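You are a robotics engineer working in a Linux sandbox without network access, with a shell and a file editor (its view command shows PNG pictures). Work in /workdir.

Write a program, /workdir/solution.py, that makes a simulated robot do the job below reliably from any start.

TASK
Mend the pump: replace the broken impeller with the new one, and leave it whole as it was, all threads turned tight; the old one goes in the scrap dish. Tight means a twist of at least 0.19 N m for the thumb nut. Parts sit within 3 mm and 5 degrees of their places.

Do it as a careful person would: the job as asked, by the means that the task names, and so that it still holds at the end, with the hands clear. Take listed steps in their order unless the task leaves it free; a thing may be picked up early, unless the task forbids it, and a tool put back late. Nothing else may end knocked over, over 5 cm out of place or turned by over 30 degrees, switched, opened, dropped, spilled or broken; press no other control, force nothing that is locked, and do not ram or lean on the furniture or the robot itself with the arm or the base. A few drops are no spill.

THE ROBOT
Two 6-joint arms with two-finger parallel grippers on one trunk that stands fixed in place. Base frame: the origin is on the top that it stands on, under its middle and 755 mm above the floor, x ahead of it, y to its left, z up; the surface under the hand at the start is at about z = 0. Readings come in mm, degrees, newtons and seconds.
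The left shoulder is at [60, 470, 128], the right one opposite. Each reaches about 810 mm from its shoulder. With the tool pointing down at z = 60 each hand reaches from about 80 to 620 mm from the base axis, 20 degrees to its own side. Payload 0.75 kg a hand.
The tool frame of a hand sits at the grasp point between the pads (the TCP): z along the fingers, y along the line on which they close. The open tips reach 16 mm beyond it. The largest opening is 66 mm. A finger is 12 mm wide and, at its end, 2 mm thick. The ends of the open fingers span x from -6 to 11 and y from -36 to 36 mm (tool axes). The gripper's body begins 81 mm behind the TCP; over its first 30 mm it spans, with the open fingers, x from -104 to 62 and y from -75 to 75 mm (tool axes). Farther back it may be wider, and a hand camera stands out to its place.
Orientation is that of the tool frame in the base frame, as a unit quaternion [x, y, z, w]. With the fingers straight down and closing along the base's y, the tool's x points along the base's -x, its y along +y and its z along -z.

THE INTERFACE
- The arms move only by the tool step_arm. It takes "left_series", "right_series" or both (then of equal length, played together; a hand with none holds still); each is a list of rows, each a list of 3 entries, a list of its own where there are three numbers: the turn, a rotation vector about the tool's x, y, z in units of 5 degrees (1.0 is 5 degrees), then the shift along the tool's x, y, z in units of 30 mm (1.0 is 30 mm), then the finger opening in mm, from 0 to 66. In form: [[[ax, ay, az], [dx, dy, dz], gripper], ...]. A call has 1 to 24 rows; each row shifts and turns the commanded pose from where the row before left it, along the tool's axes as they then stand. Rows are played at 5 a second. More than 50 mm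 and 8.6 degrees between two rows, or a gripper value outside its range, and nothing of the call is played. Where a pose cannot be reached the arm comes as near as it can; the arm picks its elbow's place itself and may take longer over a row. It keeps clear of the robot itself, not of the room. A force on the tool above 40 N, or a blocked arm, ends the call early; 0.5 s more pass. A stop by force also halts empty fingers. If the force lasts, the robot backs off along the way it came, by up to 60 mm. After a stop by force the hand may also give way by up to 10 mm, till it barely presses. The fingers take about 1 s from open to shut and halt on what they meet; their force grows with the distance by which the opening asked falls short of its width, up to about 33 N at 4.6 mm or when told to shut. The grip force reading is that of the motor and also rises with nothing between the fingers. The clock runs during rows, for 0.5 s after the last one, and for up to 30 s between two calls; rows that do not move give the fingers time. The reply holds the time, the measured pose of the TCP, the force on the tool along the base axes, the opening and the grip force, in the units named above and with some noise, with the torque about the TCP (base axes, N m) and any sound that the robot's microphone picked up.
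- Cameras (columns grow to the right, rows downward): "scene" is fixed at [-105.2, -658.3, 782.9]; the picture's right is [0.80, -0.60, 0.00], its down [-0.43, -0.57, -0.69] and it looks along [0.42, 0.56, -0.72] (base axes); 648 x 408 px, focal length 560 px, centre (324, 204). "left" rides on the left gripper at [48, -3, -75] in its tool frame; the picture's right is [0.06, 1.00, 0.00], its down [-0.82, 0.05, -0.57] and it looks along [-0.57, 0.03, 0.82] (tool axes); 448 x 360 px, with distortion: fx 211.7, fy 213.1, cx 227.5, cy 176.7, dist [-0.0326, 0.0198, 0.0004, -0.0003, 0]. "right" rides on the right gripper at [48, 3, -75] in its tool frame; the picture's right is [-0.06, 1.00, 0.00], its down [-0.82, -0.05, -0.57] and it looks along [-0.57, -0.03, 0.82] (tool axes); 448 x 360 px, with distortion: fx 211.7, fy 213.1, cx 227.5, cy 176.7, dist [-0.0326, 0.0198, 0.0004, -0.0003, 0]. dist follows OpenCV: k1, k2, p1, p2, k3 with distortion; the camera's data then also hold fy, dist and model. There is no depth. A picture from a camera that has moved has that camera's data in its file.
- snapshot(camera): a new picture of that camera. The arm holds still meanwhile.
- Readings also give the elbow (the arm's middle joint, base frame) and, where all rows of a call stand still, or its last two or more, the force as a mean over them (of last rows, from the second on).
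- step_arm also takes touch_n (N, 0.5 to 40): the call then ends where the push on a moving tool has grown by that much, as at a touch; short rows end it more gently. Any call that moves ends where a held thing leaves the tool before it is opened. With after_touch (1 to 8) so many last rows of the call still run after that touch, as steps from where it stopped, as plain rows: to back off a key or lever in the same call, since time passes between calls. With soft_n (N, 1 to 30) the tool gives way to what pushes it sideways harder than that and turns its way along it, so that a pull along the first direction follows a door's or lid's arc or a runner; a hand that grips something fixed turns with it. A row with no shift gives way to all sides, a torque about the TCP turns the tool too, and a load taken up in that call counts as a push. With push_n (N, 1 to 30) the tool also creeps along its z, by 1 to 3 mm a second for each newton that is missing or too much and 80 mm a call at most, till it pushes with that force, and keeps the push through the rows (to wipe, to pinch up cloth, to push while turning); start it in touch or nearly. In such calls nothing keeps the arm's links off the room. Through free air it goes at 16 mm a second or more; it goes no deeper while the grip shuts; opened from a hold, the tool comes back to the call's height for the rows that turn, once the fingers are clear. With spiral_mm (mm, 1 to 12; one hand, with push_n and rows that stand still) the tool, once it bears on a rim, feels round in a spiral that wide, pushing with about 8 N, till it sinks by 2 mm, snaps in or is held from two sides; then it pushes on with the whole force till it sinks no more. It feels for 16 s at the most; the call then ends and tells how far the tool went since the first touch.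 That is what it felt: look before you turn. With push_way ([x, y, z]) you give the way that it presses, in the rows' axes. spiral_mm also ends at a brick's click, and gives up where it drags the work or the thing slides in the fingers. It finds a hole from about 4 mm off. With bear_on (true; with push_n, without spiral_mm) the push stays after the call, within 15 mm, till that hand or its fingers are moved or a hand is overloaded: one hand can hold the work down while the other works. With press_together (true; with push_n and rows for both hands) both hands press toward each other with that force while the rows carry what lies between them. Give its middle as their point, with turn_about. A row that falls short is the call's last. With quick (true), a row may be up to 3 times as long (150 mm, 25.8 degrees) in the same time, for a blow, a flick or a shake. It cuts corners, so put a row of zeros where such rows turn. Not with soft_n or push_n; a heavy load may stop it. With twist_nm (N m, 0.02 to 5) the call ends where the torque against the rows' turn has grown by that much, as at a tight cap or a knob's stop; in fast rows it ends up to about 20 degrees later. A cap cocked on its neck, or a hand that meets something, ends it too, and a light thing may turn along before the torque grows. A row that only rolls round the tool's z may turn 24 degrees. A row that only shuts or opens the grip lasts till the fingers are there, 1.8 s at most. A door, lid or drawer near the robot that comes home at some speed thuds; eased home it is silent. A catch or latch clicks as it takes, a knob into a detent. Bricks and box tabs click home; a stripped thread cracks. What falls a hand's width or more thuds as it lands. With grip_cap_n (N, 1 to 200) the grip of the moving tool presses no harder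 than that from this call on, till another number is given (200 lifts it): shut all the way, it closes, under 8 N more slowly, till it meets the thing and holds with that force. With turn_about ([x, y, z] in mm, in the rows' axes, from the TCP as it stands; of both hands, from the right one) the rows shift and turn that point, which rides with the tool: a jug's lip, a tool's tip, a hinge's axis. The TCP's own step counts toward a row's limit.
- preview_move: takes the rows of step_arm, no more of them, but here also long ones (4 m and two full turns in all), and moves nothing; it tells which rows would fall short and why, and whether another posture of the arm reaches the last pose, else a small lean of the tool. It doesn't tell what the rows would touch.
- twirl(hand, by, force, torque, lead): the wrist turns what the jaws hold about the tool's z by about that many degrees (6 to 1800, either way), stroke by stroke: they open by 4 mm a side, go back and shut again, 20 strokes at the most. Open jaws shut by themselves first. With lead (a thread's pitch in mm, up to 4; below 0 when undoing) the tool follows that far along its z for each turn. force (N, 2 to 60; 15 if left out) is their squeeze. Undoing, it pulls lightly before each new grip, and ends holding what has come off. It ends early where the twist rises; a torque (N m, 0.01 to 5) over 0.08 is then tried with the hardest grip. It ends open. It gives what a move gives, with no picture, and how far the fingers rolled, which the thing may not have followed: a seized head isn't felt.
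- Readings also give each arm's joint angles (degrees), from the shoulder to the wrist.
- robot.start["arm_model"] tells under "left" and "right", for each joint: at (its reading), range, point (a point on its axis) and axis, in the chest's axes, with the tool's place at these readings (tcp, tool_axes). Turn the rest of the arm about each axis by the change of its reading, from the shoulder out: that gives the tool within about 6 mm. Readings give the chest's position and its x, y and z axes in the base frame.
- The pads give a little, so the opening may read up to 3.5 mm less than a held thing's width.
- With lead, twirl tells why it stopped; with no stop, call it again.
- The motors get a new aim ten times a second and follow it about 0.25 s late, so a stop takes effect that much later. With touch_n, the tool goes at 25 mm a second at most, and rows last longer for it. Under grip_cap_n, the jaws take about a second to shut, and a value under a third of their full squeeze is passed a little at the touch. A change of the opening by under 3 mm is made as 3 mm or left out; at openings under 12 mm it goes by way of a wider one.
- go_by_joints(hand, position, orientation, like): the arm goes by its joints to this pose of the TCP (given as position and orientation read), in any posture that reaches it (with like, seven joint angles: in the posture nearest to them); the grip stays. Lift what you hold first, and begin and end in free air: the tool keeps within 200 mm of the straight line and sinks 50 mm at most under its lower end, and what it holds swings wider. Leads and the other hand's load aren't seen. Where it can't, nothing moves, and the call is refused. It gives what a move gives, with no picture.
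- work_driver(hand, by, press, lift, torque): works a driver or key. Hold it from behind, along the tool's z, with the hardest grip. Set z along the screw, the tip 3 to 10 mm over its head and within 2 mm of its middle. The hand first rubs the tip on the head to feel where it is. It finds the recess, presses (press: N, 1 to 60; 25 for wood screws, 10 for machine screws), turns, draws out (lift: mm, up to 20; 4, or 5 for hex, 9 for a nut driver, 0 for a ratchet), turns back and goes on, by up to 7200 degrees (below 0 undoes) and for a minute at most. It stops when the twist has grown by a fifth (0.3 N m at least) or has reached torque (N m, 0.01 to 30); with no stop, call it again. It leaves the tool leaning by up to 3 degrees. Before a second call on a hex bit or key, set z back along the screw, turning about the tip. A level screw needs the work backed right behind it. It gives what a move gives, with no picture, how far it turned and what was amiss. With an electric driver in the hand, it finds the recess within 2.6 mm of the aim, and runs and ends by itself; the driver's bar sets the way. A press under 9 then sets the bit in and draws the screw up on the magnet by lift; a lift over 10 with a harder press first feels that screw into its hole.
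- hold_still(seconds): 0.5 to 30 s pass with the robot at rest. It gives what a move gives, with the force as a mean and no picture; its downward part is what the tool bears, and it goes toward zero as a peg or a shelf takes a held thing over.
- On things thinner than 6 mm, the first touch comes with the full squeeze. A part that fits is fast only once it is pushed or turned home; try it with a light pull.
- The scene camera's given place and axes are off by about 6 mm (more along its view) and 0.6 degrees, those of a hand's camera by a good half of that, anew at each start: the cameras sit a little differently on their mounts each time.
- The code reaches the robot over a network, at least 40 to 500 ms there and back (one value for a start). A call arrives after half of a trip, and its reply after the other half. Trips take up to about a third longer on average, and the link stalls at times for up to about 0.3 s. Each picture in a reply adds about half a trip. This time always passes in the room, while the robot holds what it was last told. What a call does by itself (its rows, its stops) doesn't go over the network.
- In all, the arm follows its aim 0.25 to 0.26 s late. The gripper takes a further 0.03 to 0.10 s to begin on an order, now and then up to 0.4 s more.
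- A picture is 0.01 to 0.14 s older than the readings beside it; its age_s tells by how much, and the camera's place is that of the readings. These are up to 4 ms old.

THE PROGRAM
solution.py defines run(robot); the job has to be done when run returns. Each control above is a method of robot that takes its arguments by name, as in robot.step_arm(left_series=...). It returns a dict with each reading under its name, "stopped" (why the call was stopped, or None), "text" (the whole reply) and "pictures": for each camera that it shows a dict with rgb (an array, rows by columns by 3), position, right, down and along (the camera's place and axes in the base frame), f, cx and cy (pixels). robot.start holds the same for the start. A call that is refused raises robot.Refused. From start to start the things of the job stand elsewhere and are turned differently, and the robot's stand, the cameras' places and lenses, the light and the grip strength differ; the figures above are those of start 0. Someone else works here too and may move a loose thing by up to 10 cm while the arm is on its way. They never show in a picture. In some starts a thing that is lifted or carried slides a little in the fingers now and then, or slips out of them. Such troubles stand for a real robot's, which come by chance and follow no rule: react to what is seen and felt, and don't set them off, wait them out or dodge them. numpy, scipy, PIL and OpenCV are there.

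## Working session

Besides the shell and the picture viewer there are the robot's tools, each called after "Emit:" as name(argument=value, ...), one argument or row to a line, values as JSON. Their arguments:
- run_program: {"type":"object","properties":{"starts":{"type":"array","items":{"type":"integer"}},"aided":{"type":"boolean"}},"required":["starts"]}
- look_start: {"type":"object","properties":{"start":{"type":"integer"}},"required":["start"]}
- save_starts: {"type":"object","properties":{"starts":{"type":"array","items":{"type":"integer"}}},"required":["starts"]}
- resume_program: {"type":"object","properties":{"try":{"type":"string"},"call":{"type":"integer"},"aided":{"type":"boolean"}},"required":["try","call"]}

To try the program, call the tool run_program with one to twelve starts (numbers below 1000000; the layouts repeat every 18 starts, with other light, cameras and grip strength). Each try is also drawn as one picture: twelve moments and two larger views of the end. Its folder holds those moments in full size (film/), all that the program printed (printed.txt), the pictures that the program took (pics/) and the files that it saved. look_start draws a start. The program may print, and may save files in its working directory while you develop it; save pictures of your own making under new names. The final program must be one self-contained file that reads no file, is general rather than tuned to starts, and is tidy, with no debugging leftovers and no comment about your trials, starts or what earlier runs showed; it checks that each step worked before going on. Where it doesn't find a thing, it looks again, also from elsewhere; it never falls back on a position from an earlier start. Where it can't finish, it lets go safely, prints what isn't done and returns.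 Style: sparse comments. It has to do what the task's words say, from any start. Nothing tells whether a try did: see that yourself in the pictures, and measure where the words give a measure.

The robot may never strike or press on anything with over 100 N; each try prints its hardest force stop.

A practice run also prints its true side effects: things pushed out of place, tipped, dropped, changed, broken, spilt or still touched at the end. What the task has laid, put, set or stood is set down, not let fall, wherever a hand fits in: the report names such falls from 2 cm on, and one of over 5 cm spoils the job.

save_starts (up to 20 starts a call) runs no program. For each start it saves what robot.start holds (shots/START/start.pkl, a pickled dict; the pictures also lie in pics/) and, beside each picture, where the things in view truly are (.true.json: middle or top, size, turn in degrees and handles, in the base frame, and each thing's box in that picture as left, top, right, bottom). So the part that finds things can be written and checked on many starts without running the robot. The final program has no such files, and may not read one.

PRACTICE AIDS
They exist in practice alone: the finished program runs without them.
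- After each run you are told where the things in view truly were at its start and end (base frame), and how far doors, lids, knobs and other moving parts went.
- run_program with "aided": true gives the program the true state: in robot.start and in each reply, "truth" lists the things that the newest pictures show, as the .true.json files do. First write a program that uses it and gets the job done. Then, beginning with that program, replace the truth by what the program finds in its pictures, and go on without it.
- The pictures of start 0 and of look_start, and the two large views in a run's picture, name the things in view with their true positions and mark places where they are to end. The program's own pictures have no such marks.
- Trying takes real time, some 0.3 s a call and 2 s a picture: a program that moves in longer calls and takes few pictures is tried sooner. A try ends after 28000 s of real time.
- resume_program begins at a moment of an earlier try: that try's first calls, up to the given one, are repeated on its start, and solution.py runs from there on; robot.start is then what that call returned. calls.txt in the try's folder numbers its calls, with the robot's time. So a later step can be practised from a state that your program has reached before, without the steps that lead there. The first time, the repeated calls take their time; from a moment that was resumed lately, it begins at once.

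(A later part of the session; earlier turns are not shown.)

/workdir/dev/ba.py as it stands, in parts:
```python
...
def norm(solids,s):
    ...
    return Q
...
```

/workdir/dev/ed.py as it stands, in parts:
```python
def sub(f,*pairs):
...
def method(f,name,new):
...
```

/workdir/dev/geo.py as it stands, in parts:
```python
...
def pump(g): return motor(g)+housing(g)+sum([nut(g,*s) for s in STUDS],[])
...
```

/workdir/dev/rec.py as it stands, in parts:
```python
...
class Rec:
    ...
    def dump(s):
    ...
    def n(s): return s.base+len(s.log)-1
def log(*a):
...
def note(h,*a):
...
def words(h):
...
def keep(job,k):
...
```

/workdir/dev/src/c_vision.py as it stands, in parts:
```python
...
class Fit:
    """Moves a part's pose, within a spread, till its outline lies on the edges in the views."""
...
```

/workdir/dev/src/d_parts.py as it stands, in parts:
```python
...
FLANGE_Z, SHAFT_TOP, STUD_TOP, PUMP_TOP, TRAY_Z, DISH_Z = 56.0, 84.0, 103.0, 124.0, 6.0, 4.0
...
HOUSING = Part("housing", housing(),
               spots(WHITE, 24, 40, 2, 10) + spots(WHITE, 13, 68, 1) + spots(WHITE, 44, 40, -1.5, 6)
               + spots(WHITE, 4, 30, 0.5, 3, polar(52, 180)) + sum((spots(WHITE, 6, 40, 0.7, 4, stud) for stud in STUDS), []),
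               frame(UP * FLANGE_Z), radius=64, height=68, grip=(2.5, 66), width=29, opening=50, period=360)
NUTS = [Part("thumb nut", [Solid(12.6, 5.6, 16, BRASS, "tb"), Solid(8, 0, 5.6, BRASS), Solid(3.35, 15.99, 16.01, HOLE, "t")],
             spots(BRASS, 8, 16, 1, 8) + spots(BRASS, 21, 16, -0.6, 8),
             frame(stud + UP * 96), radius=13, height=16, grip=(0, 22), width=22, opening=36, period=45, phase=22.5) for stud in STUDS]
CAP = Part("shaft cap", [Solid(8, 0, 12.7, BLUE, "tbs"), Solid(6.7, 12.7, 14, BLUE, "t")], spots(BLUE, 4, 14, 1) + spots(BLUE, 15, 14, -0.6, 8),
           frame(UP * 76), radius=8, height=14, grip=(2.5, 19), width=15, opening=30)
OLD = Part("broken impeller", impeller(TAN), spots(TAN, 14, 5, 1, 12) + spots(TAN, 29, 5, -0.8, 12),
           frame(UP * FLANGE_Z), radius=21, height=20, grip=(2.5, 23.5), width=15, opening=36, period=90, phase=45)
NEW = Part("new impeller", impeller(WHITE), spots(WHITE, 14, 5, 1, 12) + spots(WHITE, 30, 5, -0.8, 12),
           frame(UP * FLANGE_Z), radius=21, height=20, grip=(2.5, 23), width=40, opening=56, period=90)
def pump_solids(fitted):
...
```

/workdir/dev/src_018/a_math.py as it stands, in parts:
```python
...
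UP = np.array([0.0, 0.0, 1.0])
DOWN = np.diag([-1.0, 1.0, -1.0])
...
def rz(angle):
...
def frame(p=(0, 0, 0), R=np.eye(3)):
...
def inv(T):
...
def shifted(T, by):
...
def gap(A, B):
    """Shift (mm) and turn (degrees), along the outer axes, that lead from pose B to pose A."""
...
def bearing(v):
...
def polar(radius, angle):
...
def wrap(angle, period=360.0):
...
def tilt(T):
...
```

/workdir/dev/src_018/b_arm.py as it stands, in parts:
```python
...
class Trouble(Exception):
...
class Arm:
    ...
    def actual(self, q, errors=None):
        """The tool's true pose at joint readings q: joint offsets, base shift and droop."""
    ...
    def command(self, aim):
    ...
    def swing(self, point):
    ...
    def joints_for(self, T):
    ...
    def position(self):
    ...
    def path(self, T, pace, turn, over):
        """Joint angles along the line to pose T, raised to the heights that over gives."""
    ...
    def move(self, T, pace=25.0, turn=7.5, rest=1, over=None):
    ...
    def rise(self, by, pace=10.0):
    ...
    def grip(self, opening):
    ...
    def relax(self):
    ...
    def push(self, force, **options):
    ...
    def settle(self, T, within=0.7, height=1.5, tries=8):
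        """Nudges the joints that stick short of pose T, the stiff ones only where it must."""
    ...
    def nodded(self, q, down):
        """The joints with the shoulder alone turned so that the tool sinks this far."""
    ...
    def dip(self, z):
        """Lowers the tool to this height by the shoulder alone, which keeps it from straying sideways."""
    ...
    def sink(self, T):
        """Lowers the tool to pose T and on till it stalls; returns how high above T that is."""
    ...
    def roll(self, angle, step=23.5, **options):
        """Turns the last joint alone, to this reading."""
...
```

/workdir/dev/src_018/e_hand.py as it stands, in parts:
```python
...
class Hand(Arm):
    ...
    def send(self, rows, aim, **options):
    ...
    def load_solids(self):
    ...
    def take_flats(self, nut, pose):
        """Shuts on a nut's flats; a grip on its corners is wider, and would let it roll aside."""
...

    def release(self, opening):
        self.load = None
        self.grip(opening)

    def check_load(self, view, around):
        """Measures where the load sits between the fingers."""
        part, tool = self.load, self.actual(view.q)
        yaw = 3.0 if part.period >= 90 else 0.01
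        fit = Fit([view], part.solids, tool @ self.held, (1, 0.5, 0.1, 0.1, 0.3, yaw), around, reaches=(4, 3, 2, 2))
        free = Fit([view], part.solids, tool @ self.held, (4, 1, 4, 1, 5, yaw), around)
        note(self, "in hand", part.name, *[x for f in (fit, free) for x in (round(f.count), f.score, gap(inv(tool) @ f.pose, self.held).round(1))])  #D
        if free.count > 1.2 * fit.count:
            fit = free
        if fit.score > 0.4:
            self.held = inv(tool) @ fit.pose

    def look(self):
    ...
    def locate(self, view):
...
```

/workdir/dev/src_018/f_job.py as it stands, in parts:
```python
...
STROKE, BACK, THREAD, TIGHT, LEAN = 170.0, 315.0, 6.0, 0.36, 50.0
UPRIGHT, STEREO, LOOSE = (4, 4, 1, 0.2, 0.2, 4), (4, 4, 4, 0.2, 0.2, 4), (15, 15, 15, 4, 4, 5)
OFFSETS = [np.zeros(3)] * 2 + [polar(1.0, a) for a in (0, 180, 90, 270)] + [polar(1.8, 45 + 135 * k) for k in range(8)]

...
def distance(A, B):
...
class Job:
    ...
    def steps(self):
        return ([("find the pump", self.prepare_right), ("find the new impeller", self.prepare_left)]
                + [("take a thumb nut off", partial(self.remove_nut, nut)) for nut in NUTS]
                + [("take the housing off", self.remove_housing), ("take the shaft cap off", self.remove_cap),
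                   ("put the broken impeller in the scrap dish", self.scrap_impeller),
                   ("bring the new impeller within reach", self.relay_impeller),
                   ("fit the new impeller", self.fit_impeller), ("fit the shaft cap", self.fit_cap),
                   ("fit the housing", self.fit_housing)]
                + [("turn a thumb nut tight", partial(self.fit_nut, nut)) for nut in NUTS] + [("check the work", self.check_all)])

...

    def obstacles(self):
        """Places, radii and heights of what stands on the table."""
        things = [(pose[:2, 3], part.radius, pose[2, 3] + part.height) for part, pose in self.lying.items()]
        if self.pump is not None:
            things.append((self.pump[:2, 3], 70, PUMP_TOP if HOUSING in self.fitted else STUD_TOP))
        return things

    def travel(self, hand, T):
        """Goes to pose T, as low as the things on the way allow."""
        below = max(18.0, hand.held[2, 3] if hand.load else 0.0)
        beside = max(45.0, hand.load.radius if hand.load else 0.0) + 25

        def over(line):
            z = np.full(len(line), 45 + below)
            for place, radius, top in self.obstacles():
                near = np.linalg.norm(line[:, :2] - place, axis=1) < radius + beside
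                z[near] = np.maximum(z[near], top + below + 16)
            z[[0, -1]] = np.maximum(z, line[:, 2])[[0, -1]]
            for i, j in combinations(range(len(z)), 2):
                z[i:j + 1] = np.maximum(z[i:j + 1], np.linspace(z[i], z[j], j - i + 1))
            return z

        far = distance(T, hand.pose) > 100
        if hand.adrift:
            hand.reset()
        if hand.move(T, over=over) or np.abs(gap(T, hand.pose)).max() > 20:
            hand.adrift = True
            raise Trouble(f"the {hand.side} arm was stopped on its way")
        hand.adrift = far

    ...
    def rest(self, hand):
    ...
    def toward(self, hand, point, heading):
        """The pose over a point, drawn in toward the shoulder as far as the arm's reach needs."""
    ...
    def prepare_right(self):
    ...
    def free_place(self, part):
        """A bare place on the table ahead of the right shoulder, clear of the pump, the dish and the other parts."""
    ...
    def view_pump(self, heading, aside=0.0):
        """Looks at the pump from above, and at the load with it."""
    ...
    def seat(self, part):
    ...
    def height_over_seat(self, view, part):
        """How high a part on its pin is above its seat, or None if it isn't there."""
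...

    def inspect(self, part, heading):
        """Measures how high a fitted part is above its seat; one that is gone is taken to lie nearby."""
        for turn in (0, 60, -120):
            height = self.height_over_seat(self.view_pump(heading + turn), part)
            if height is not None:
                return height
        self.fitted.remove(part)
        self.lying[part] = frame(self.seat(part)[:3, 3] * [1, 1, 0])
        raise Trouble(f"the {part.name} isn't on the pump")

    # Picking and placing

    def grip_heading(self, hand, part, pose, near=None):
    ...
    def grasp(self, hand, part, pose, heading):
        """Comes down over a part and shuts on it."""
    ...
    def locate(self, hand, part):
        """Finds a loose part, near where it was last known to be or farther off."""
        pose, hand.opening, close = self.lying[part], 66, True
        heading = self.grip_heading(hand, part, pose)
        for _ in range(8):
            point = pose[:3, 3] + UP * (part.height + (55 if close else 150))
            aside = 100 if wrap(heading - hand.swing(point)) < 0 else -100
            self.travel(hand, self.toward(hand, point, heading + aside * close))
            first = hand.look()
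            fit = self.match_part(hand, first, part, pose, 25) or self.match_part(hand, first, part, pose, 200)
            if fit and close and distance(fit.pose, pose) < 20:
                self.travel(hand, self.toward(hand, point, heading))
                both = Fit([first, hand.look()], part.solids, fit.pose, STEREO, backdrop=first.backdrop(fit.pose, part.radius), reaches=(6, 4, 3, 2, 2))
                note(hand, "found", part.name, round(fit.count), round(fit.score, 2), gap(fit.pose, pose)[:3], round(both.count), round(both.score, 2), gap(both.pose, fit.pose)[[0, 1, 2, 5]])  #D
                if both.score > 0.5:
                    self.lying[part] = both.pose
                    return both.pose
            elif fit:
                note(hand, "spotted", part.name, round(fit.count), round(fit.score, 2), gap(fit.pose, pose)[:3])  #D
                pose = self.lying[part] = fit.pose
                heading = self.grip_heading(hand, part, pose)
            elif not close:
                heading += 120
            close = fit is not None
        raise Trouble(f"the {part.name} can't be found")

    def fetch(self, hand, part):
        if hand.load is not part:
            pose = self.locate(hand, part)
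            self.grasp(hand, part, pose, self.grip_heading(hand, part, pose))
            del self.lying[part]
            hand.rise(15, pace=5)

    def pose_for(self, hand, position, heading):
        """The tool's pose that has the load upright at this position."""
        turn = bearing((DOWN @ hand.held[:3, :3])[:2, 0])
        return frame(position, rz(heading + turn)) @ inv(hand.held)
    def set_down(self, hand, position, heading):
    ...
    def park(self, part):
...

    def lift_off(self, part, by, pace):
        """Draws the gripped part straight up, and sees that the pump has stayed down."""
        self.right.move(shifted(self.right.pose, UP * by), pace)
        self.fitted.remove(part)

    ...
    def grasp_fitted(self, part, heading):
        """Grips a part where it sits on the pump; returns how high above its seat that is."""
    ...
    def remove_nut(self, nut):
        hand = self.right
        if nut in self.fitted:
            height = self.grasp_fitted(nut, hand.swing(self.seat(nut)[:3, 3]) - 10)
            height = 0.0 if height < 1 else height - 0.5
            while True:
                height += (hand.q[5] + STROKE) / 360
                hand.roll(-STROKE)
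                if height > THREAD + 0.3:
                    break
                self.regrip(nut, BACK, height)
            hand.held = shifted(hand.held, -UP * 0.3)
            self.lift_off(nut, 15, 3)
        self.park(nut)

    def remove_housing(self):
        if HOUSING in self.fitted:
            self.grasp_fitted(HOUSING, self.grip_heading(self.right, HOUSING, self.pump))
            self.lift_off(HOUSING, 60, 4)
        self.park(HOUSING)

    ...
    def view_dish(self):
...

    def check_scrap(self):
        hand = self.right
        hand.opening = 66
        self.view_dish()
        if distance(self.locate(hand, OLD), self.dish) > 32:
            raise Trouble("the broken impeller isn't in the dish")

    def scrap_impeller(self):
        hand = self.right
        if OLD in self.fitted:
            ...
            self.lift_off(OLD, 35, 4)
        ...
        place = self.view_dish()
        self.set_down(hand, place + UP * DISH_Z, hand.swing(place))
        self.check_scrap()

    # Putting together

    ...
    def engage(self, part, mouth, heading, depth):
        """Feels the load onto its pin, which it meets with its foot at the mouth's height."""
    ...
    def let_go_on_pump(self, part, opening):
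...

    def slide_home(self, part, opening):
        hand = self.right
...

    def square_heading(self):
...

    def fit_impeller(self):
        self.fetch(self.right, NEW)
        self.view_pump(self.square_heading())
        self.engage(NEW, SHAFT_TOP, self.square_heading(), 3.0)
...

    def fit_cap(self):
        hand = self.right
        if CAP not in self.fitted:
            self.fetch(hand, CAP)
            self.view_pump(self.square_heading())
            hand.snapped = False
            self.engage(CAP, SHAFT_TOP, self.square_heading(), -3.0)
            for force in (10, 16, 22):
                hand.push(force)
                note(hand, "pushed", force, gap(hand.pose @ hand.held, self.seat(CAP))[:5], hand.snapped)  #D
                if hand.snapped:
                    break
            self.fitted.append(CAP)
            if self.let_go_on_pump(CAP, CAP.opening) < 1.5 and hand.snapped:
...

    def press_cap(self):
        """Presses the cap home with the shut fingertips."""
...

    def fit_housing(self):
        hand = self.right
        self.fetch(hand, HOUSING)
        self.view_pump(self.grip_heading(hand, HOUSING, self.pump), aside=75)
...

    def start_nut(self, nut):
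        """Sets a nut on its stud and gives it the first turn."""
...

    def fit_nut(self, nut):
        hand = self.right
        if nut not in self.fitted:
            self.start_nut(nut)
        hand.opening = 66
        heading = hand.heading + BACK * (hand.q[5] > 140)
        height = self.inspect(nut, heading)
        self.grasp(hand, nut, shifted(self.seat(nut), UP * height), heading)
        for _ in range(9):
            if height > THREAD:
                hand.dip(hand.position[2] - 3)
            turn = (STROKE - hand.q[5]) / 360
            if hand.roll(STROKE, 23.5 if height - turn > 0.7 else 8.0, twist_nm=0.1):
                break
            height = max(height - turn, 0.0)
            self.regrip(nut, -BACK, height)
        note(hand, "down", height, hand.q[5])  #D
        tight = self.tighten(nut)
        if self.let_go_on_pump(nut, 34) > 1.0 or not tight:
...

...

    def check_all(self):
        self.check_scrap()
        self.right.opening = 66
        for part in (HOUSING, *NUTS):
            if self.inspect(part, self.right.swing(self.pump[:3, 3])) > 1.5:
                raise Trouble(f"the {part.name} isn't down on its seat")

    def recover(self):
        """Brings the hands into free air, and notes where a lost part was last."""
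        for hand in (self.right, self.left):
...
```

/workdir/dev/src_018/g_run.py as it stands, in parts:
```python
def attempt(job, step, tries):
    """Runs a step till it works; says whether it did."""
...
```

```bash
cd /workdir/dev; cat > e2.py <<'E'
from ed import *
F='f_job.py'
sub(F,'OFFSETS = [np.zeros(3)] * 2 + [polar(1.0, a) for a in (0, 180, 90, 270)] + [polar(1.8, 45 + 135 * k) for k in range(8)]',
 'OFFSETS = [np.zeros(3)] * 2 + [polar(1.3, angle) for angle in (0, 180, 90, 270)]')
method(F,'inspect','''    def inspect(self, part, heading):
        """Measures how high a fitted part is above its seat; one that is gone is taken to lie nearby."""
        for turn in (0, 60, -120):
            aside = (rz(-heading - turn) @ self.pump[:3, :3] @ part.seat[:3, 3])[1]
            height = self.height_over_seat(self.view_pump(heading + turn, 0.7 * aside), part)
            if height is not None:
                return height
        self.fitted.remove(part)
        self.lying[part] = frame(self.seat(part)[:3, 3] * [1, 1, 0])
        raise Trouble(f"the {part.name} isn't on the pump")
''')
sub(F,'''            point = pose[:3, 3] + UP * (part.height + (55 if close else 150))
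''','''            point = self.above(pose[:3, 3] + UP * (part.height + (55 if close else 150)), part)
''')
sub(F,'''    def travel(self, hand, T):''','''    def above(self, point, but=None):
        """The point, raised so that the open hand is clear of what stands near."""
        tops = [top + 35 for place, radius, top in self.obstacles(but) if np.linalg.norm(point[:2] - place) < radius + 55]
        return np.r_[point[:2], max([point[2]] + tops)]

    def travel(self, hand, T):''')
sub(F,'def obstacles(self):','def obstacles(self, but=None):','for part, pose in self.lying.items()]\n        if self.pump','for part, pose in self.lying.items() if part is not but]\n        if self.pump')
method(F,'fetch','''    def fetch(self, hand, part):
        if hand.load is part:
            return
        pose = self.locate(hand, part)
        self.grasp(hand, part, pose, self.grip_heading(hand, part, pose))
        if part in NUTS:
            hand.centre(part)
        del self.lying[part]
        hand.rise(15, pace=5)
''')
method(F,'lift_off','''    def parting(self, by, pace):
        """Draws the load up; returns how far it has parted from the pump, or NaN if that isn't seen."""
        hand, part, depths = self.right, self.right.load, []
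        solids = pump_solids([other for other in self.fitted if other is not part])
        for drawn in (False, True):
            if drawn:
                hand.rise(by, pace)
            fit = Fit([hand.look()], solids, self.pump, (3, 3, 6, 3, 3, 2), hand.load_solids(), reaches=(10, 7, 5, 3, 2, 2))
            depths.append((inv(hand.pose) @ fit.pose @ part.seat)[2, 3] if fit.score > 0.5 else np.nan)
            note(hand, "depth", part.name, round(fit.count), fit.score, depths[-1], tilt(fit.pose))  #D
        return depths[1] - depths[0]

    def lift_off(self, part, by, pace):
        """Draws the gripped part off the pump, and sees that the pump stays down."""
        hand, start = self.right, self.right.pose
        if not self.parting(by, pace) > 0.5 * by:
            hand.move(start, pace)
            raise Trouble(f"the {part.name} doesn't come off")
        self.fitted.remove(part)
''')
sub(F,'''            hand.held = shifted(hand.held, -UP * 0.3)
            self.lift_off(nut, 15, 3)''','''            self.lift_off(nut, 15, 3)''')
sub(F,'''            self.lift_off(HOUSING, 60, 4)
''','''            self.lift_off(HOUSING, 25, 4)
            self.right.rise(35, pace=4)
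''')
method(F,'check_scrap','''    def check_scrap(self):
        hand = self.right
        hand.opening = 66
        self.view_dish()
        return distance(self.locate(hand, OLD), self.dish) < 35
''')
sub(F,'''        self.set_down(hand, place + UP * DISH_Z, hand.swing(place))
        self.check_scrap()
''','''        self.set_down(hand, place + UP * DISH_Z, hand.swing(place))
        if not self.check_scrap():
            raise Trouble("the broken impeller isn't in the dish")
''')
method(F,'engage','''    def engage(self, part, mouth, heading, went_on):
        """Lowers a part onto its pin, which its foot meets at the mouth's height, till it goes on."""
        hand = self.right
        if part in self.fitted:
            self.grasp_fitted(part, heading)
            self.lift_off(part, 25, 4)
            hand.rise(35, pace=4)
        self.fetch(hand, part)
        for offset in OFFSETS:
            self.view_pump(heading, 75 if part is HOUSING else 0)
            if part.period >= 90:
                turn = bearing(self.pump[:2, 0]) - bearing((DOWN @ hand.held[:3, :3])[:2, 0])
                heading += wrap(turn - heading, part.period)
            T = self.pose_for(hand, self.seat(part)[:3, 3] + UP * (mouth - part.seat[2, 3]) + offset, heading)
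            self.travel(hand, shifted(T, UP * 15))
            above = hand.actual(hand.nodded(hand.joints_for(T), -4.0))
            hand.move(above, pace=3)
            hand.settle(above, 0.45)
            hand.dip(T[2, 3] - (4.5 if part in NUTS else 7.5))
            note(hand, "dipped", part.name, offset[:2], gap(hand.pose, T)[:5])  #D
            if went_on(T[2, 3]):
                self.fitted.append(part)
                return
            hand.rise(12, pace=3)
        self.park(part)
        raise Trouble(f"the {part.name} doesn't go on")

    def slid_on(self, level):
        hand = self.right
        if hand.position[2] > level - 3:
            hand.push(8, spiral_mm=3)
            note(hand, "spiral", hand.position[2] - level, words(hand))  #D
        return hand.position[2] < level - 3

    def threaded(self, level):
        """Gives a nut its first turn, and tries it with a light pull."""
        hand = self.right
        hand.roll(STROKE)
        start = hand.pose
        hand.relax()
        caught = self.parting(6, 2) < 2.5
        note(hand, "started", start[2, 3] - level, caught)  #D
        if caught:
            hand.dip(start[2, 3])
        else:
            hand.roll(-STROKE)
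        return caught
''')
method(F,'slide_home','''    def slide_home(self, part, mouth, heading, opening):
        hand = self.right
        self.engage(part, mouth, heading, self.slid_on)
        hand.sink(self.pose_for(hand, self.seat(part)[:3, 3], hand.heading))
        if self.let_go_on_pump(part, opening) > 2.8:
            raise Trouble(f"the {part.name} isn't down on its seat")
''')
method(F,'fit_impeller','''    def fit_impeller(self):
        self.slide_home(NEW, SHAFT_TOP, self.square_heading(), 48)
''')
method(F,'fit_cap','''    def fit_cap(self):
        hand = self.right
        if CAP not in self.fitted:
            hand.snapped = False
            self.engage(CAP, SHAFT_TOP, self.square_heading(), self.slid_on)
            for force in (10, 16, 22):
                if not hand.snapped:
                    hand.push(force)
                note(hand, "pushed", force, gap(hand.pose @ hand.held, self.seat(CAP))[:3], hand.snapped)  #D
            if self.let_go_on_pump(CAP, CAP.opening) < 1.5 and hand.snapped:
                return
        self.press_cap()
''')
method(F,'fit_housing','''    def fit_housing(self):
        self.slide_home(HOUSING, STUD_TOP - 2, self.grip_heading(self.right, HOUSING, self.pump), HOUSING.opening)
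''')
method(F,'start_nut','')
sub(F,'''        if nut not in self.fitted:
            self.start_nut(nut)
        hand.opening = 66
''','''        if nut not in self.fitted:
            self.engage(nut, STUD_TOP, hand.swing(self.seat(nut)[:3, 3]) + STROKE - 3, self.threaded)
            hand.relax()
            hand.release(34)
            hand.rise(40)
        hand.opening = 66
''')
sub(F,'''        for _ in range(9):
            if height > THREAD:
                hand.dip(hand.position[2] - 3)
''','''        idle = []
        for _ in range(9):
''','''            height = max(height - turn, 0.0)
''','''            idle.append(hand.twist)
            height = max(height - turn, 0.0)
''','''        note(hand, "down", height, hand.q[5])  #D
''','''        note(hand, "down", height, hand.q[5], np.array(idle))  #D
''')
method(F,'check_all','''    def check_all(self):
        hand = self.right
        hand.opening = 66
        for nut in NUTS:
            if nut not in self.fitted or self.inspect(nut, hand.swing(self.pump[:3, 3])) > 1.2:
                self.fit_nut(nut)
        if OLD not in self.lying or not self.check_scrap():
            self.scrap_impeller()
''')
sub('e_hand.py','''    def release(self, opening):''','''    def centre(self, nut):
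        """Grips a nut anew across the first grip, which brings it onto the wrist's axis."""
        pose = self.pose @ self.held
        self.release(nut.opening)
        self.roll(self.q[5] - np.copysign(90, self.q[5]))
        if not self.take_flats(nut, pose):
            raise Trouble("the thumb nut couldn't be gripped again")

    def release(self, opening):''')
sub('e_hand.py','''        fit = Fit([view], part.solids, tool @ self.held, (1, 0.5, 0.1, 0.1, 0.3, yaw), around, reaches=(4, 3, 2, 2))
''','''        spread = (0.05, 0.5, 1) if part in NUTS else (1, 0.5, 0.1)
        fit = Fit([view], part.solids, tool @ self.held, (*spread, 0.1, 0.3, yaw), around, reaches=(4, 3, 2, 2))
''')
E
python3 e2.py; cat > exp12.py <<'E'
def run(robot):
    robot=Rec(robot); rng=np.random.default_rng(int(abs(robot.start['right_position'][0])*10))
    try:
        job=Job(robot); hand=job.right; job.prepare_right(); keep(job,1)
        def drop(part):
            job.fetch(hand,part); place=job.free_place(part); z=rng.choice([70,110,145])+part.grip[1]
            way=polar(60,rng.uniform(0,360)); head=hand.swing(place)+rng.uniform(-60,60)
            job.travel(hand,job.toward(hand,place+UP*z-way,head)); hand.load=None
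            steps=hand.path(job.toward(hand,place+UP*z+way,head),25,7.5,None); op=hand.opening
            rows=[]
            for k,(a,b) in enumerate(zip([hand.aim]+steps,steps)):
                s=gap(inv(hand.command(a))@hand.command(b),np.eye(4)); rows.append([(s[3:]/5).tolist(),(s[:3]/30).tolist(),66.0])
            hand.opening=66; hand.send(rows,steps[-1]); job.rest(hand)
            r=robot.snapshot(camera='scene'); key={OLD:'broken',CAP:'cap',HOUSING:'housing'}.get(part,'nut')
            c=[t for t in r['truth'] if key in t['name'] and 'centre' in t and all(np.hypot(*(np.array(t['centre'])-p[:3,3])[:2])>8 for p in job.lying.values()) and t['centre'][2]<60]
            if not c: log('DROP',part.name,z,'not seen'); return
            t=min(c,key=lambda t:np.hypot(*(np.array(t['centre'])-place)[:2])); p=np.array(t['centre'])*[1,1,0]
            job.lying[part]=frame(p); first=robot.n()
            for turn,h in ((-120,70),(0,70),(120,70),(60,170)):
                hd=hand.swing(p)+turn
                job.travel(hand,job.toward(hand,job.above(p-polar(35,hd)+UP*(h+part.height-16),part),hd)); hand.look()
            log('DROP',part.name,z,'off',(p-place)[:2].round(),'at',t['centre'],t['yaw'],'tilt',t['tilt'],'calls',first,robot.n())
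        job.park=drop
        for k,(name,step) in enumerate(job.steps()):
            if 2<=k<=6: attempt(job,step,2)
        job.grasp_fitted(OLD, hand.swing(job.pump[:3, 3])); job.lift_off(OLD, 35, 4); drop(OLD); keep(job,8)
    except Exception:
        log(traceback.format_exc()); print('failed')
    finally:
        robot.dump()
E
MAIN=exp12.py ./mk.sh
```

```text
(no output)
```

Emit:
run_program(
  starts=[3,4,6,9,10,11],
  aided=true,
)

```text
start 3: the program ran to its end; ended at 443 s after 253 calls; force stops 0; side effects: pump worn was dropped, not set down; picture: runs/020_start3/film.png
truly, at the start (base frame, mm): drain pump motor middle [226.0, -130.0, 52.0], turned -94.0 degrees; new impeller middle [294.0, 134.0, 16.0], turned -9.0 degrees; pump housing middle [225.0, -130.0, 90.0], turned -94.0 degrees; thumb nut middle [278.0, -134.0, 104.0], turned -94.0 degrees; thumb nut middle [208.0, -82.0, 104.0], turned -94.0 degrees; thumb nut middle [201.0, -176.0, 104.0], turned -94.0 degrees; pump scrap top [268.0, -354.0, 4.0], turned -111.0 degrees; scrap dish middle [268.0, -354.0, 15.0], turned -111.0 degrees; juice jug middle [635.0, 260.0, 65.0], turned 0.0 degrees; sparkling water jug middle [635.0, -460.0, 65.0], turned 0.0 degrees; large fountain tier middle [60.0, -140.0, 16.0], turned -81.0 degrees; drain pump leaflet middle [595.0, -100.0, 133.0], turned -90.0 degrees; pump spares tray middle [325.0, 150.0, 8.0], turned -90.0 degrees
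truly, at the end (base frame, mm): 
failed

start 4: the program ran to its end; ended at 191 s after 123 calls; force stops 0; side effects: none; picture: runs/020_start4/film.png
truly, at the start (base frame, mm): drain pump motor middle [399.0, -138.0, 52.0], turned -91.0 degrees; new impeller middle [275.0, 110.0, 16.0], turned -90.0 degrees; pump housing middle [397.0, -138.0, 90.0], turned -91.0 degrees; thumb nut middle [451.0, -139.0, 104.0], turned -91.0 degrees; thumb nut middle [378.0, -90.0, 104.0], turned -91.0 degrees; thumb nut middle [376.0, -184.0, 104.0], turned -91.0 degrees; pump scrap top [251.0, -303.0, 4.0], turned -81.0 degrees; scrap dish middle [251.0, -303.0, 15.0], turned -81.0 degrees; juice jug middle [635.0, 260.0, 65.0], turned 0.0 degrees; drain pump leaflet middle [595.0, -100.0, 133.0], turned -90.0 degrees; large fountain tier middle [60.0, -140.0, 16.0], turned -81.0 degrees; sparkling water jug middle [635.0, -460.0, 65.0], turned 0.0 degrees; pump spares tray middle [325.0, 150.0, 8.0], turned -90.0 degrees
truly, at the end (base frame, mm): drain pump motor middle [473.0, -221.0, 52.0], turned -138.0 degrees; new impeller middle [275.0, 110.0, 16.0], turned -90.0 degrees; pump housing middle [472.0, -220.0, 90.0], turned -138.0 degrees; thumb nut middle [508.0, -260.0, 104.0], turned -125.0 degrees; thumb nut middle [494.0, -174.0, 104.0], turned -138.0 degrees; thumb nut middle [423.0, -236.0, 104.0], turned -56.0 degrees; pump scrap top [251.0, -303.0, 4.0], turned -81.0 degrees; drain pump leaflet middle [657.0, -96.0, 133.0], turned -83.0 degrees; scrap dish middle [251.0, -303.0, 15.0], turned -81.0 degrees; sparkling water jug middle [635.0, -460.0, 65.0], turned 0.0 degrees; juice jug middle [635.0, 260.0, 65.0], turned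 0.0 degrees; pump spares tray middle [325.0, 150.0, 8.0], turned -90.0 degrees; large fountain tier middle [60.0, -140.0, 16.0], turned -81.0 degrees
Trouble: the thumb nut couldn't be gripped
Trouble: the thumb nut slipped out
Trouble: the thumb nut couldn't be gripped
Trouble: the thumb nut couldn't be gripped
Trouble: the thumb nut couldn't be gripped again
Trouble: the thumb nut couldn't be gripped
Trouble: the housing couldn't be gripped
Trouble: the housing couldn't be gripped
Trouble: the pump is out of the left hand's reach
Trouble: the pump is out of the left hand's reach
failed

start 6: the program ran to its end; ended at 606 s after 326 calls; force stops 0; side effects: none; picture: runs/020_start6/film.png
truly, at the start (base frame, mm): drain pump motor middle [360.0, -120.0, 52.0], turned -53.0 degrees; new impeller middle [275.0, 110.0, 16.0], turned -90.0 degrees; pump housing middle [358.0, -121.0, 90.0], turned -53.0 degrees; thumb nut middle [401.0, -88.0, 104.0], turned -53.0 degrees; thumb nut middle [313.0, -96.0, 104.0], turned -53.0 degrees; thumb nut middle [371.0, -170.0, 104.0], turned -53.0 degrees; pump scrap top [264.0, -334.0, 4.0], turned -96.0 degrees; scrap dish middle [264.0, -334.0, 15.0], turned -96.0 degrees; sparkling water jug middle [635.0, -460.0, 65.0], turned 0.0 degrees; juice jug middle [635.0, 260.0, 65.0], turned 0.0 degrees; drain pump leaflet middle [595.0, -100.0, 133.0], turned -90.0 degrees; pump spares tray middle [325.0, 150.0, 8.0], turned -90.0 degrees
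truly, at the end (base frame, mm): drain pump motor middle [361.0, -123.0, 52.0], turned -52.0 degrees; new impeller middle [275.0, 110.0, 16.0], turned -90.0 degrees; pump housing middle [428.0, -642.0, 34.0], turned -111.0 degrees; shaft cap middle [422.0, -323.0, 7.0], turned -32.0 degrees; thumb nut middle [437.0, -454.0, 8.0], turned -170.0 degrees; thumb nut middle [283.0, -446.0, 8.0], turned -92.0 degrees; thumb nut middle [526.0, -503.0, 8.0], turned 6.0 degrees; broken impeller middle [351.0, -388.0, 10.0], turned -174.0 degrees; pump scrap top [264.0, -334.0, 4.0], turned -96.0 degrees; scrap dish middle [264.0, -334.0, 15.0], turned -96.0 degrees; sparkling water jug middle [657.0, -454.0, 65.0], turned -2.0 degrees; drain pump leaflet middle [595.0, -100.0, 133.0], turned -90.0 degrees; juice jug middle [635.0, 260.0, 65.0], turned 0.0 degrees; large fountain tier middle [60.0, -140.0, 16.0], turned -81.0 degrees; pump spares tray middle [325.0, 150.0, 8.0], turned -90.0 degrees
failed

start 9: the program ran to its end; ended at 543 s after 267 calls; force stops 0; side effects: pump worn was dropped, not set down; picture: runs/020_start9/film.png
truly, at the start (base frame, mm): drain pump motor middle [345.0, -124.0, 52.0], turned -40.0 degrees; new impeller middle [295.0, 135.0, 16.0], turned -178.0 degrees; pump housing middle [344.0, -125.0, 90.0], turned -40.0 degrees; thumb nut middle [379.0, -84.0, 104.0], turned -40.0 degrees; thumb nut middle [295.0, -110.0, 104.0], turned -40.0 degrees; thumb nut middle [367.0, -171.0, 104.0], turned -40.0 degrees; pump spares tray middle [324.0, 146.0, 8.0], turned -90.0 degrees; scrap dish middle [254.0, -317.0, 15.0], turned -106.0 degrees; sparkling water jug middle [619.0, -511.0, 65.0], turned 0.0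 degrees; large fountain tier middle [60.0, -140.0, 16.0], turned -81.0 degrees; drain pump leaflet middle [595.0, -100.0, 133.0], turned -90.0 degrees
truly, at the end (base frame, mm): 
failed

start 10: the program ran to its end; ended at 691 s after 317 calls; force stops 0; side effects: pump worn was dropped, not set down; picture: runs/020_start10/film.png
truly, at the start (base frame, mm): drain pump motor middle [334.0, -107.0, 52.0], turned -80.0 degrees; new impeller middle [243.0, 151.0, 16.0], turned 32.0 degrees; pump housing middle [332.0, -107.0, 90.0], turned -80.0 degrees; thumb nut middle [385.0, -98.0, 104.0], turned -80.0 degrees; thumb nut middle [304.0, -64.0, 104.0], turned -80.0 degrees; thumb nut middle [320.0, -157.0, 104.0], turned -80.0 degrees; pump scrap top [196.0, -339.0, 4.0], turned -71.0 degrees; sparkling water jug middle [585.0, -460.0, 65.0], turned 0.0 degrees; scrap dish middle [196.0, -339.0, 15.0], turned -71.0 degrees; juice jug middle [585.0, 260.0, 65.0], turned 0.0 degrees; drain pump leaflet middle [545.0, -100.0, 133.0], turned -90.0 degrees; pump spares tray middle [275.0, 150.0, 8.0], turned -90.0 degrees
truly, at the end (base frame, mm): drain pump motor middle [335.0, -109.0, 52.0], turned -79.0 degrees; new impeller middle [243.0, 151.0, 16.0], turned 32.0 degrees; pump housing middle [347.0, -439.0, 34.0], turned -135.0 degrees; shaft cap middle [420.0, -258.0, 7.0], turned -44.0 degrees; thumb nut middle [293.0, -329.0, 11.0], turned -56.0 degrees; thumb nut middle [426.0, -333.0, 12.0], turned 33.0 degrees; broken impeller middle [205.0, -148.0, 12.0], turned -82.0 degrees; pump scrap top [196.0, -339.0, 4.0], turned -71.0 degrees; scrap dish middle [196.0, -339.0, 15.0], turned -71.0 degrees; large fountain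 tier middle [10.0, -140.0, 16.0], turned -81.0 degrees; drain pump leaflet middle [547.0, -98.0, 133.0], turned -89.0 degrees; juice jug middle [585.0, 260.0, 65.0], turned 0.0 degrees; pump spares tray middle [275.0, 150.0, 8.0], turned -90.0 degrees
failed

start 11: the program ran to its end; ended at 584 s after 327 calls; force stops 0; side effects: pump worn was dropped, not set down; picture: runs/020_start11/film.png
truly, at the start (base frame, mm): drain pump motor middle [375.0, -140.0, 52.0], turned -66.0 degrees; new impeller middle [286.0, 102.0, 16.0], turned -36.0 degrees; pump housing middle [373.0, -141.0, 90.0], turned -66.0 degrees; thumb nut middle [422.0, -119.0, 104.0], turned -66.0 degrees; thumb nut middle [336.0, -105.0, 104.0], turned -66.0 degrees; thumb nut middle [373.0, -192.0, 104.0], turned -66.0 degrees; pump scrap top [227.0, -334.0, 4.0], turned -92.0 degrees; scrap dish middle [227.0, -334.0, 15.0], turned -92.0 degrees; juice jug middle [635.0, 260.0, 65.0], turned 0.0 degrees; large fountain tier middle [60.0, -140.0, 16.0], turned -81.0 degrees; drain pump leaflet middle [595.0, -100.0, 133.0], turned -90.0 degrees; sparkling water jug middle [635.0, -460.0, 65.0], turned 0.0 degrees; pump spares tray middle [325.0, 150.0, 8.0], turned -90.0 degrees
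truly, at the end (base frame, mm): 
Trouble: the thumb nut slipped out
Trouble: the thumb nut slipped out
Trouble: the shaft cap doesn't come off
Trouble: the shaft cap doesn't come off
failed
```

```bash
cd /workdir/runs; for s in 3 4 6 9 10 11; do echo "## $s"; grep -E "DROP|TROUBLE|LOST|Error" 020_start$s/log.txt | cut -d'|' -f1 | cut -c1-150; done; grep depth 020_start3/log.txt | cut -d'|' -f1
```

```text
## 3
DROP thumb nut 167 not seen
DROP thumb nut 92 not seen
DROP thumb nut 167 not seen
DROP housing 176 not seen
DROP shaft cap 89 not seen
DROP broken impeller 168.5 not seen
AttributeError: Can't get local object 'run.<locals>.drop'
## 4
46 71 r TROUBLE the thumb nut couldn't be gripped 
54 83 r TROUBLE the thumb nut slipped out 
67 104 r TROUBLE the thumb nut couldn't be gripped 
73 112 r TROUBLE the thumb nut couldn't be gripped 
89 136 r TROUBLE the thumb nut couldn't be gripped again 
104 160 r TROUBLE the thumb nut couldn't be gripped 
110 169 r TROUBLE the housing couldn't be gripped 
116 178 r TROUBLE the housing couldn't be gripped 
116 178 r TROUBLE the pump is out of the left hand's reach 
116 178 r TROUBLE the pump is out of the left hand's reach 
## 6
DROP thumb nut 92 off [42. -64.] at [437.0, -454.0, 8.0] -170.0 tilt 180 calls 96 106
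DROP thumb nut 167 off [-112. -56.] at [283.0, -446.0, 8.0] -92.0 tilt 180 calls 155 164
DROP thumb nut 132 off [131. -113.] at [526.0, -503.0, 8.0] 6.0 tilt 180 calls 216 226
DROP housing 176 off [73. -92.] at [428.0, -642.0, 34.0] -111.0 tilt 0 calls 242 252
DROP shaft cap 89 off [27. 67.] at [422.0, -323.0, 7.0] -32.0 tilt 180 calls 291 300
DROP broken impeller 93.5 off [-28. 57.] at [367.0, -333.0, 10.0] -175.0 tilt 0 calls 317 326
AttributeError: Can't get local object 'run.<locals>.drop'
## 9
DROP thumb nut 92 off [-51. -64.] at [339.0, -434.0, 8.0] 165.0 tilt 180 calls 91 100
DROP thumb nut 132 not seen
DROP thumb nut 92 not seen
DROP housing 136 not seen
DROP shaft cap 89 not seen
DROP broken impeller 168.5 not seen
AttributeError: Can't get local object 'run.<locals>.drop'
## 10
DROP thumb nut 132 off [18. -80.] at [348.0, -375.0, 12.0] -8.0 tilt 90 calls 90 100
DROP thumb nut 92 off [-62. -34.] at [293.0, -329.0, 11.0] -56.0 tilt 50 calls 150 160
DROP thumb nut 167 off [81. -38.] at [426.0, -333.0, 12.0] 33.0 tilt 90 calls 209 219
DROP housing 211 off [52. 51.] at [347.0, -439.0, 34.0] -135.0 tilt 0 calls 235 244
DROP shaft cap 164 off [70 42.] at [420.0, -258.0, 7.0] -44.0 tilt 90 calls 281 291
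DROP broken impeller 168.5 off [-150 147.] at [205.0, -148.0, 12.0] -82.0 tilt 129 calls 307 317
AttributeError: Can't get local object 'run.<locals>.drop'
## 11
85 152 r TROUBLE the thumb nut slipped out 
100 178 r TROUBLE the thumb nut slipped out 
DROP thumb nut 167 not seen
DROP thumb nut 92 not seen
DROP housing 176 not seen
266 483 r TROUBLE the shaft cap doesn't come off 
304 544 r TROUBLE the shaft cap doesn't come off 
DROP broken impeller 168.5 not seen
AttributeError: Can't get local object 'run.<locals>.drop'
79 129 r depth thumb nut 257 0.9 28.14 0.71 
81 131 r depth thumb nut 257 0.89 42.07 0.61 
130 226 r depth thumb nut 196 0.91 29.39 0.48 
132 228 r depth thumb nut 205 0.9 43.32 0.42 
179 321 r depth thumb nut 218 0.93 28.72 0.05 
181 323 r depth thumb nut 224 0.91 43.75 0.04 
196 350 r depth housing 75 0.89 63.91 0.72 
198 352 r depth housing 73 0.96 87.75 0.79 
224 394 r depth shaft cap 191 0.73 17.75 0.33 
226 399 r depth shaft cap 244 0.82 52.73 0.37 
246 431 r depth broken impeller 128 0.66 22.64 0.12 
248 434 r depth broken impeller 197 0.95 57.92 0.26 
```

```bash
cd /workdir/runs; sed -n '10,45p' 020_start4/log.txt | cut -c1-220; echo; sed -n '14,48p' 020_start11/log.txt | cut -c1-200;  grep -A22 "DROP housing" 020_start11/log.txt | cut -c1-160; cat ../dev/t26.py
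```

```text
35 50 r sighted 348 0.91 [0.12 -0.02 0.14 0.04 0.12 -0.01] |Fz 4 Tz -0.03 w 66.1
37 53 r sighted 500 0.9 [0.11 -0.26 -0.09 -0.17 0.08 0.02] |Fz -4 Tz -0.03 w 66.1
37 53 r calibrated [0 0.51 -0.11 0.47 -0.36 -3.23 0 0 18.8 0.15 -0.29] [3.18 0.05 1.69 -1.15 0.32 -0.23] 3.57 [397.79 -136.81 0.] |Fz -4 Tz -0.03 w 66.1
=== CHECKPOINT 1 call 37 time 52.6 find the new impeller
40 60 r pump 503 0.9 [-0.12 0.07 0.13 0.07 0 0.05] |Fz 4 Tz 0.04 w 66.1
40 60 r over seat thumb nut 59 0.95 -0.16 |Fz 4 Tz 0.04 w 66.1
46 71 r TROUBLE the thumb nut couldn't be gripped |Fz -8 Tz -0.04 w 35.7
48 73 r pump 485 0.88 [0.06 -0.3 -0.09 -0.05 0 -0.] |Fz 3 Tz -0.05 w 65.8
48 73 r over seat thumb nut 58 0.95 -0.05 |Fz 3 Tz -0.05 w 65.8
54 83 r STOP stopped in row 9 (right hand): the held thing left the tool; the commanded pose is now the |Fz 1 Tz 0.01 w 0.0
54 83 r TROUBLE the thumb nut slipped out |Fz 1 Tz 0.01 w 0.0
61 95 r pump 344 0.85 [24.08 -27.74 0.13 -0.26 -0.1 25.7] |Fz 3 Tz 0.01 w 66.1
63 97 r pump 503 0.88 [0.19 0.06 -0.08 0.06 -0.02 0.05] |Fz 3 Tz -0.02 w 66.1
63 97 r over seat thumb nut 69 0.87 0.09 |Fz 3 Tz -0.02 w 66.1
67 104 r TROUBLE the thumb nut couldn't be gripped |Fz -8 Tz -0.01 w 36.0
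69 105 r pump 524 0.89 [-0.31 0.27 -0.03 0.01 -0.01 -0.] |Fz 0 Tz 0.01 w 66.1
69 105 r over seat thumb nut 69 0.88 0.08 |Fz 0 Tz 0.01 w 66.1
73 112 r TROUBLE the thumb nut couldn't be gripped |Fz -8 Tz -0.02 w 36.0
75 114 r pump 516 0.87 [0.12 -0.12 0.08 0.23 0.11 0.09] |Fz 2 Tz 0.01 w 66.1
75 114 r over seat thumb nut 74 0.97 0.03 |Fz 2 Tz 0.01 w 66.1
88 135 r take thumb nut [1.47 1.99 24.06] |Fz -1 Tz 0.07 w 0.0
89 136 r TROUBLE the thumb nut couldn't be gripped again |Fz 4 Tz 0.04 w 34.8
98 150 r pump 289 0.53 [50.84 -55.69 -0.35 -0.26 0.1 42.06] |Fz -8 Tz -0.01 w 65.8
100 153 r pump 287 0.61 [0.09 -0.15 0.18 0.17 0.23 -0.04] |Fz -6 Tz -0.04 w 65.8
100 153 r over seat thumb nut 61 0.92 0.17 |Fz -6 Tz -0.04 w 65.8
104 160 r TROUBLE the thumb nut couldn't be gripped |Fz -8 Tz 0.03 w 35.7
106 162 r pump 332 0.53 [-0.11 0.08 -0.18 -0.05 -0.06 0.15] |Fz 3 Tz -0.06 w 65.8
106 162 r over seat housing 163 0.8 0.4 |Fz 3 Tz -0.06 w 65.8
110 169 r TROUBLE the housing couldn't be gripped |Fz -7 Tz -0.05 w 49.6
112 170 r pump 325 0.52 [-0.04 0.07 -0.03 0.02 0.04 -0.06] |Fz 4 Tz -0.06 w 65.8
112 170 r over seat housing 162 0.79 0.43 |Fz 4 Tz -0.06 w 65.8
116 178 r TROUBLE the housing couldn't be gripped |Fz -9 Tz -0.01 w 49.6
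116 178 r TROUBLE the pump is out of the left hand's reach |Fz -9 Tz -0.01 w 49.6
116 178 r TROUBLE the pump is out of the left hand's reach |Fz -9 Tz -0.01 w 49.6
118 180 r pump 300 0.54 [0.16 -0.04 0.21 -0.04 -0.07 0.13] |Fz 3 Tz 0.04 w 65.8
118 180 r over seat broken impeller |Fz 3 Tz 0.04 w 65.8

40 62 r pump 522 0.92 [0 0.02 -0.18 0.03 -0.03 -0.01] |Fz 3 Tz 0.03 w 65.9
40 62 r over seat thumb nut 51 0.88 -0.41 |Fz 3 Tz 0.03 w 65.9
84 149 r depth thumb nut 174 0.79 28.06 0.82 |Fz 6 Tz -0.04 w 22.2
85 152 r STOP stopped in row 7 (right hand): the held thing left the tool; the commanded pose is now the |Fz 4 Tz -0.02 w 0.0
85 152 r TROUBLE the thumb nut slipped out |Fz 4 Tz -0.02 w 0.0
92 165 r pump 468 0.85 [1.92 -0.31 0.19 -0.01 -0.03 0.9] |Fz 4 Tz 0.07 w 65.9
92 165 r over seat thumb nut 56 0.95 5.38 |Fz 4 Tz 0.07 w 65.9
96 171 r corners |Fz 8 Tz 0.02 w 23.7
99 175 r take thumb nut [-0.72 -0.75 17.5] |Fz 1 Tz 0.08 w 22.2
100 178 r STOP stopped in row 6 (right hand): the held thing left the tool; the commanded pose is now the |Fz -2 Tz 0.05 w 0.0
100 178 r TROUBLE the thumb nut slipped out |Fz -2 Tz 0.05 w 0.0
106 188 r pump 466 0.87 [3.23 3.2 0.06 -0.24 -0.13 7.49] |Fz 2 Tz 0.03 w 65.9
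106 188 r over seat thumb nut 64 0.93 -0.08 |Fz 2 Tz 0.03 w 65.9
119 204 r settled 7 [-0.64 -0.31 -0.88 0.32 0.08 -0.07] |Fz -1 Tz 0.03 w 35.9
161 287 r depth thumb nut 212 0.9 29.62 0.2 |Fz 6 Tz 0.0 w 22.2
163 289 r depth thumb nut 253 0.94 43.42 0.17 |Fz -9 Tz 0.03 w 22.2
DROP thumb nut 167 not seen
173 311 r pump 416 0.84 [-0.07 0.96 0.59 0.31 0.01 -0.08] |Fz -4 Tz -0.01 w 65.9
173 311 r over seat thumb nut 63 0.97 0.03 |Fz -4 Tz -0.01 w 65.9
213 393 r depth thumb nut 224 0.85 27.81 0.12 |Fz 2 Tz 0.0 w 22.2
215 395 r depth thumb nut 241 0.85 41.67 0.09 |Fz -9 Tz 0.02 w 22.2
DROP thumb nut 92 not seen
224 415 r pump 424 0.83 [0.25 -0.23 -0.51 -0.2 -0.04 0.41] |Fz -6 Tz -0.01 w 65.9
224 415 r over seat housing 235 0.96 0.23 |Fz -6 Tz -0.01 w 65.9
230 423 r take housing [1.97 0.37 64.57] |Fz -0 Tz 0.0 w 29.2
231 423 r depth housing 102 0.59 60.83 2.47 |Fz -0 Tz 0.0 w 29.2
233 426 r depth housing 75 0.79 86.32 0.67 |Fz -9 Tz 0.0 w 29.2
DROP housing 176 not seen
242 443 l pump 166 0.65 [-1.94 -8.13 3.4 -0.37 -0.7 0.21] 93.15 |Fz -2 Tz -0.3 w 65.9
245 446 l pump 245 0.67 [0.33 1.86 -0.27 0.38 -0.05 -0.44] 92.68 |Fz -1 Tz -0.24 w 65.9
253 458 l sunk 9 [1.4 -1.25 -5.46 -0.48 -0.13 0.32] |Fz 5 Tz -0.2 w 0.0
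254 460 l pressed [3.2 -3.95 -5.66 -2.03 -0.58 0.78] |Fz 13 Tz -0.27 w 0.0
257 466 r pump 281 0.63 [0.07 -0.18 -0.09 0.04 0.06 0.37] |Fz -6 Tz 0.06 w 65.9
257 466 r over seat shaft cap 32 0.99 -0.08 |Fz -6 Tz 0.06 w 65.9
262 473 r take shaft cap [2.38 -0.17 18.86] |Fz 10 Tz 0.0 w 14.4
DROP housing 176 not seen
242 443 l pump 166 0.65 [-1.94 -8.13 3.4 -0.37 -0.7 0.21] 93.15 |Fz -2 Tz -0.3 w 65.9
245 446 l pump 245 0.67 [0.33 1.86 -0.27 0.38 -0.05 -0.44] 92.68 |Fz -1 Tz -0.24 w 65.9
253 458 l sunk 9 [1.4 -1.25 -5.46 -0.48 -0.13 0.32] |Fz 5 Tz -0.2 w 0.0
254 460 l pressed [3.2 -3.95 -5.66 -2.03 -0.58 0.78] |Fz 13 Tz -0.27 w 0.0
257 466 r pump 281 0.63 [0.07 -0.18 -0.09 0.04 0.06 0.37] |Fz -6 Tz 0.06 w 65.9
257 466 r over seat shaft cap 32 0.99 -0.08 |Fz -6 Tz 0.06 w 65.9
262 473 r take shaft cap [2.38 -0.17 18.86] |Fz 10 Tz 0.0 w 14.4
263 473 r depth shaft cap 163 0.46 nan 0.24 |Fz 10 Tz 0.0 w 14.4
265 478 r depth shaft cap 217 0.59 51.51 0.3 |Fz -9 Tz 0.0 w 14.4
266 483 r TROUBLE the shaft cap doesn't come off |Fz 15 Tz -0.01 w 14.4
276 503 l pump 155 0.62 [-2.3 -7.34 4.61 0.4 -0.65 -0.82] 93.14 |Fz -3 Tz -0.32 w 65.9
279 506 l pump 247 0.69 [-0.15 1. -0.76 0.17 0.29 -0.56] 92.68 |Fz -1 Tz -0.22 w 65.9
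287 518 l sunk 9 [0.45 -0.7 -5.89 -0.52 -0.09 0.04] |Fz 7 Tz -0.25 w 0.0
288 520 l pressed [2.45 -4. -6.19 -2.1 -0.71 0.31] |Fz 12 Tz -0.25 w 0.0
290 521 r pump 291 0.64 [-0.46 -0.68 0.17 0.18 0.09 -0.34] |Fz -7 Tz 0.05 w 65.9
290 521 r over seat shaft cap 32 0.99 1.22 |Fz -7 Tz 0.05 w 65.9
299 533 r settled 6 [-0.84 -0.49 0.99 -0.06 0.24 -0.02] |Fz -2 Tz -0.02 w 30.0
300 534 r take shaft cap [2.03 -0.93 18.] |Fz -0 Tz -0.04 w 14.1
301 534 r depth shaft cap 158 0.45 nan 0.17 |Fz -0 Tz -0.04 w 14.1
303 539 r depth shaft cap 214 0.58 50.08 0.3 |Fz -9 Tz -0.03 w 14.1
304 544 r TROUBLE the shaft cap doesn't come off |Fz 12 Tz 0.02 w 14.1
313 564 r pump 373 0.79 [0.5 0.36 -0.19 -0.18 0.01 -0.26] |Fz -0 Tz -0.03 w 65.9
from lib import *
run,a,b=sys.argv[1],int(sys.argv[2]),int(sys.argv[3])
L=rec(run); J=job(run+'/12'); h=J.right
for i in range(a,b):
    n,kw,r=L[i]
    if 'right_position' in r:
        h.read(r); print(i,n[:4],len(kw.get('right_series',[])),h.position,round(h.q[5],1),'F',h.force,'T',h.torque,'w',h.width,h.squeeze,r['stopped'] and r['stopped'][:40])
    if 'truth' in r and n=='snapshot':
        print('   ',[(t['name'][:12],t['centre'],t['yaw'],t['tilt']) for t in r['truth'] if 'centre' in t and ('nut' in t['name'] or 'motor' in t['name']) and t['centre'][2]>30])
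```

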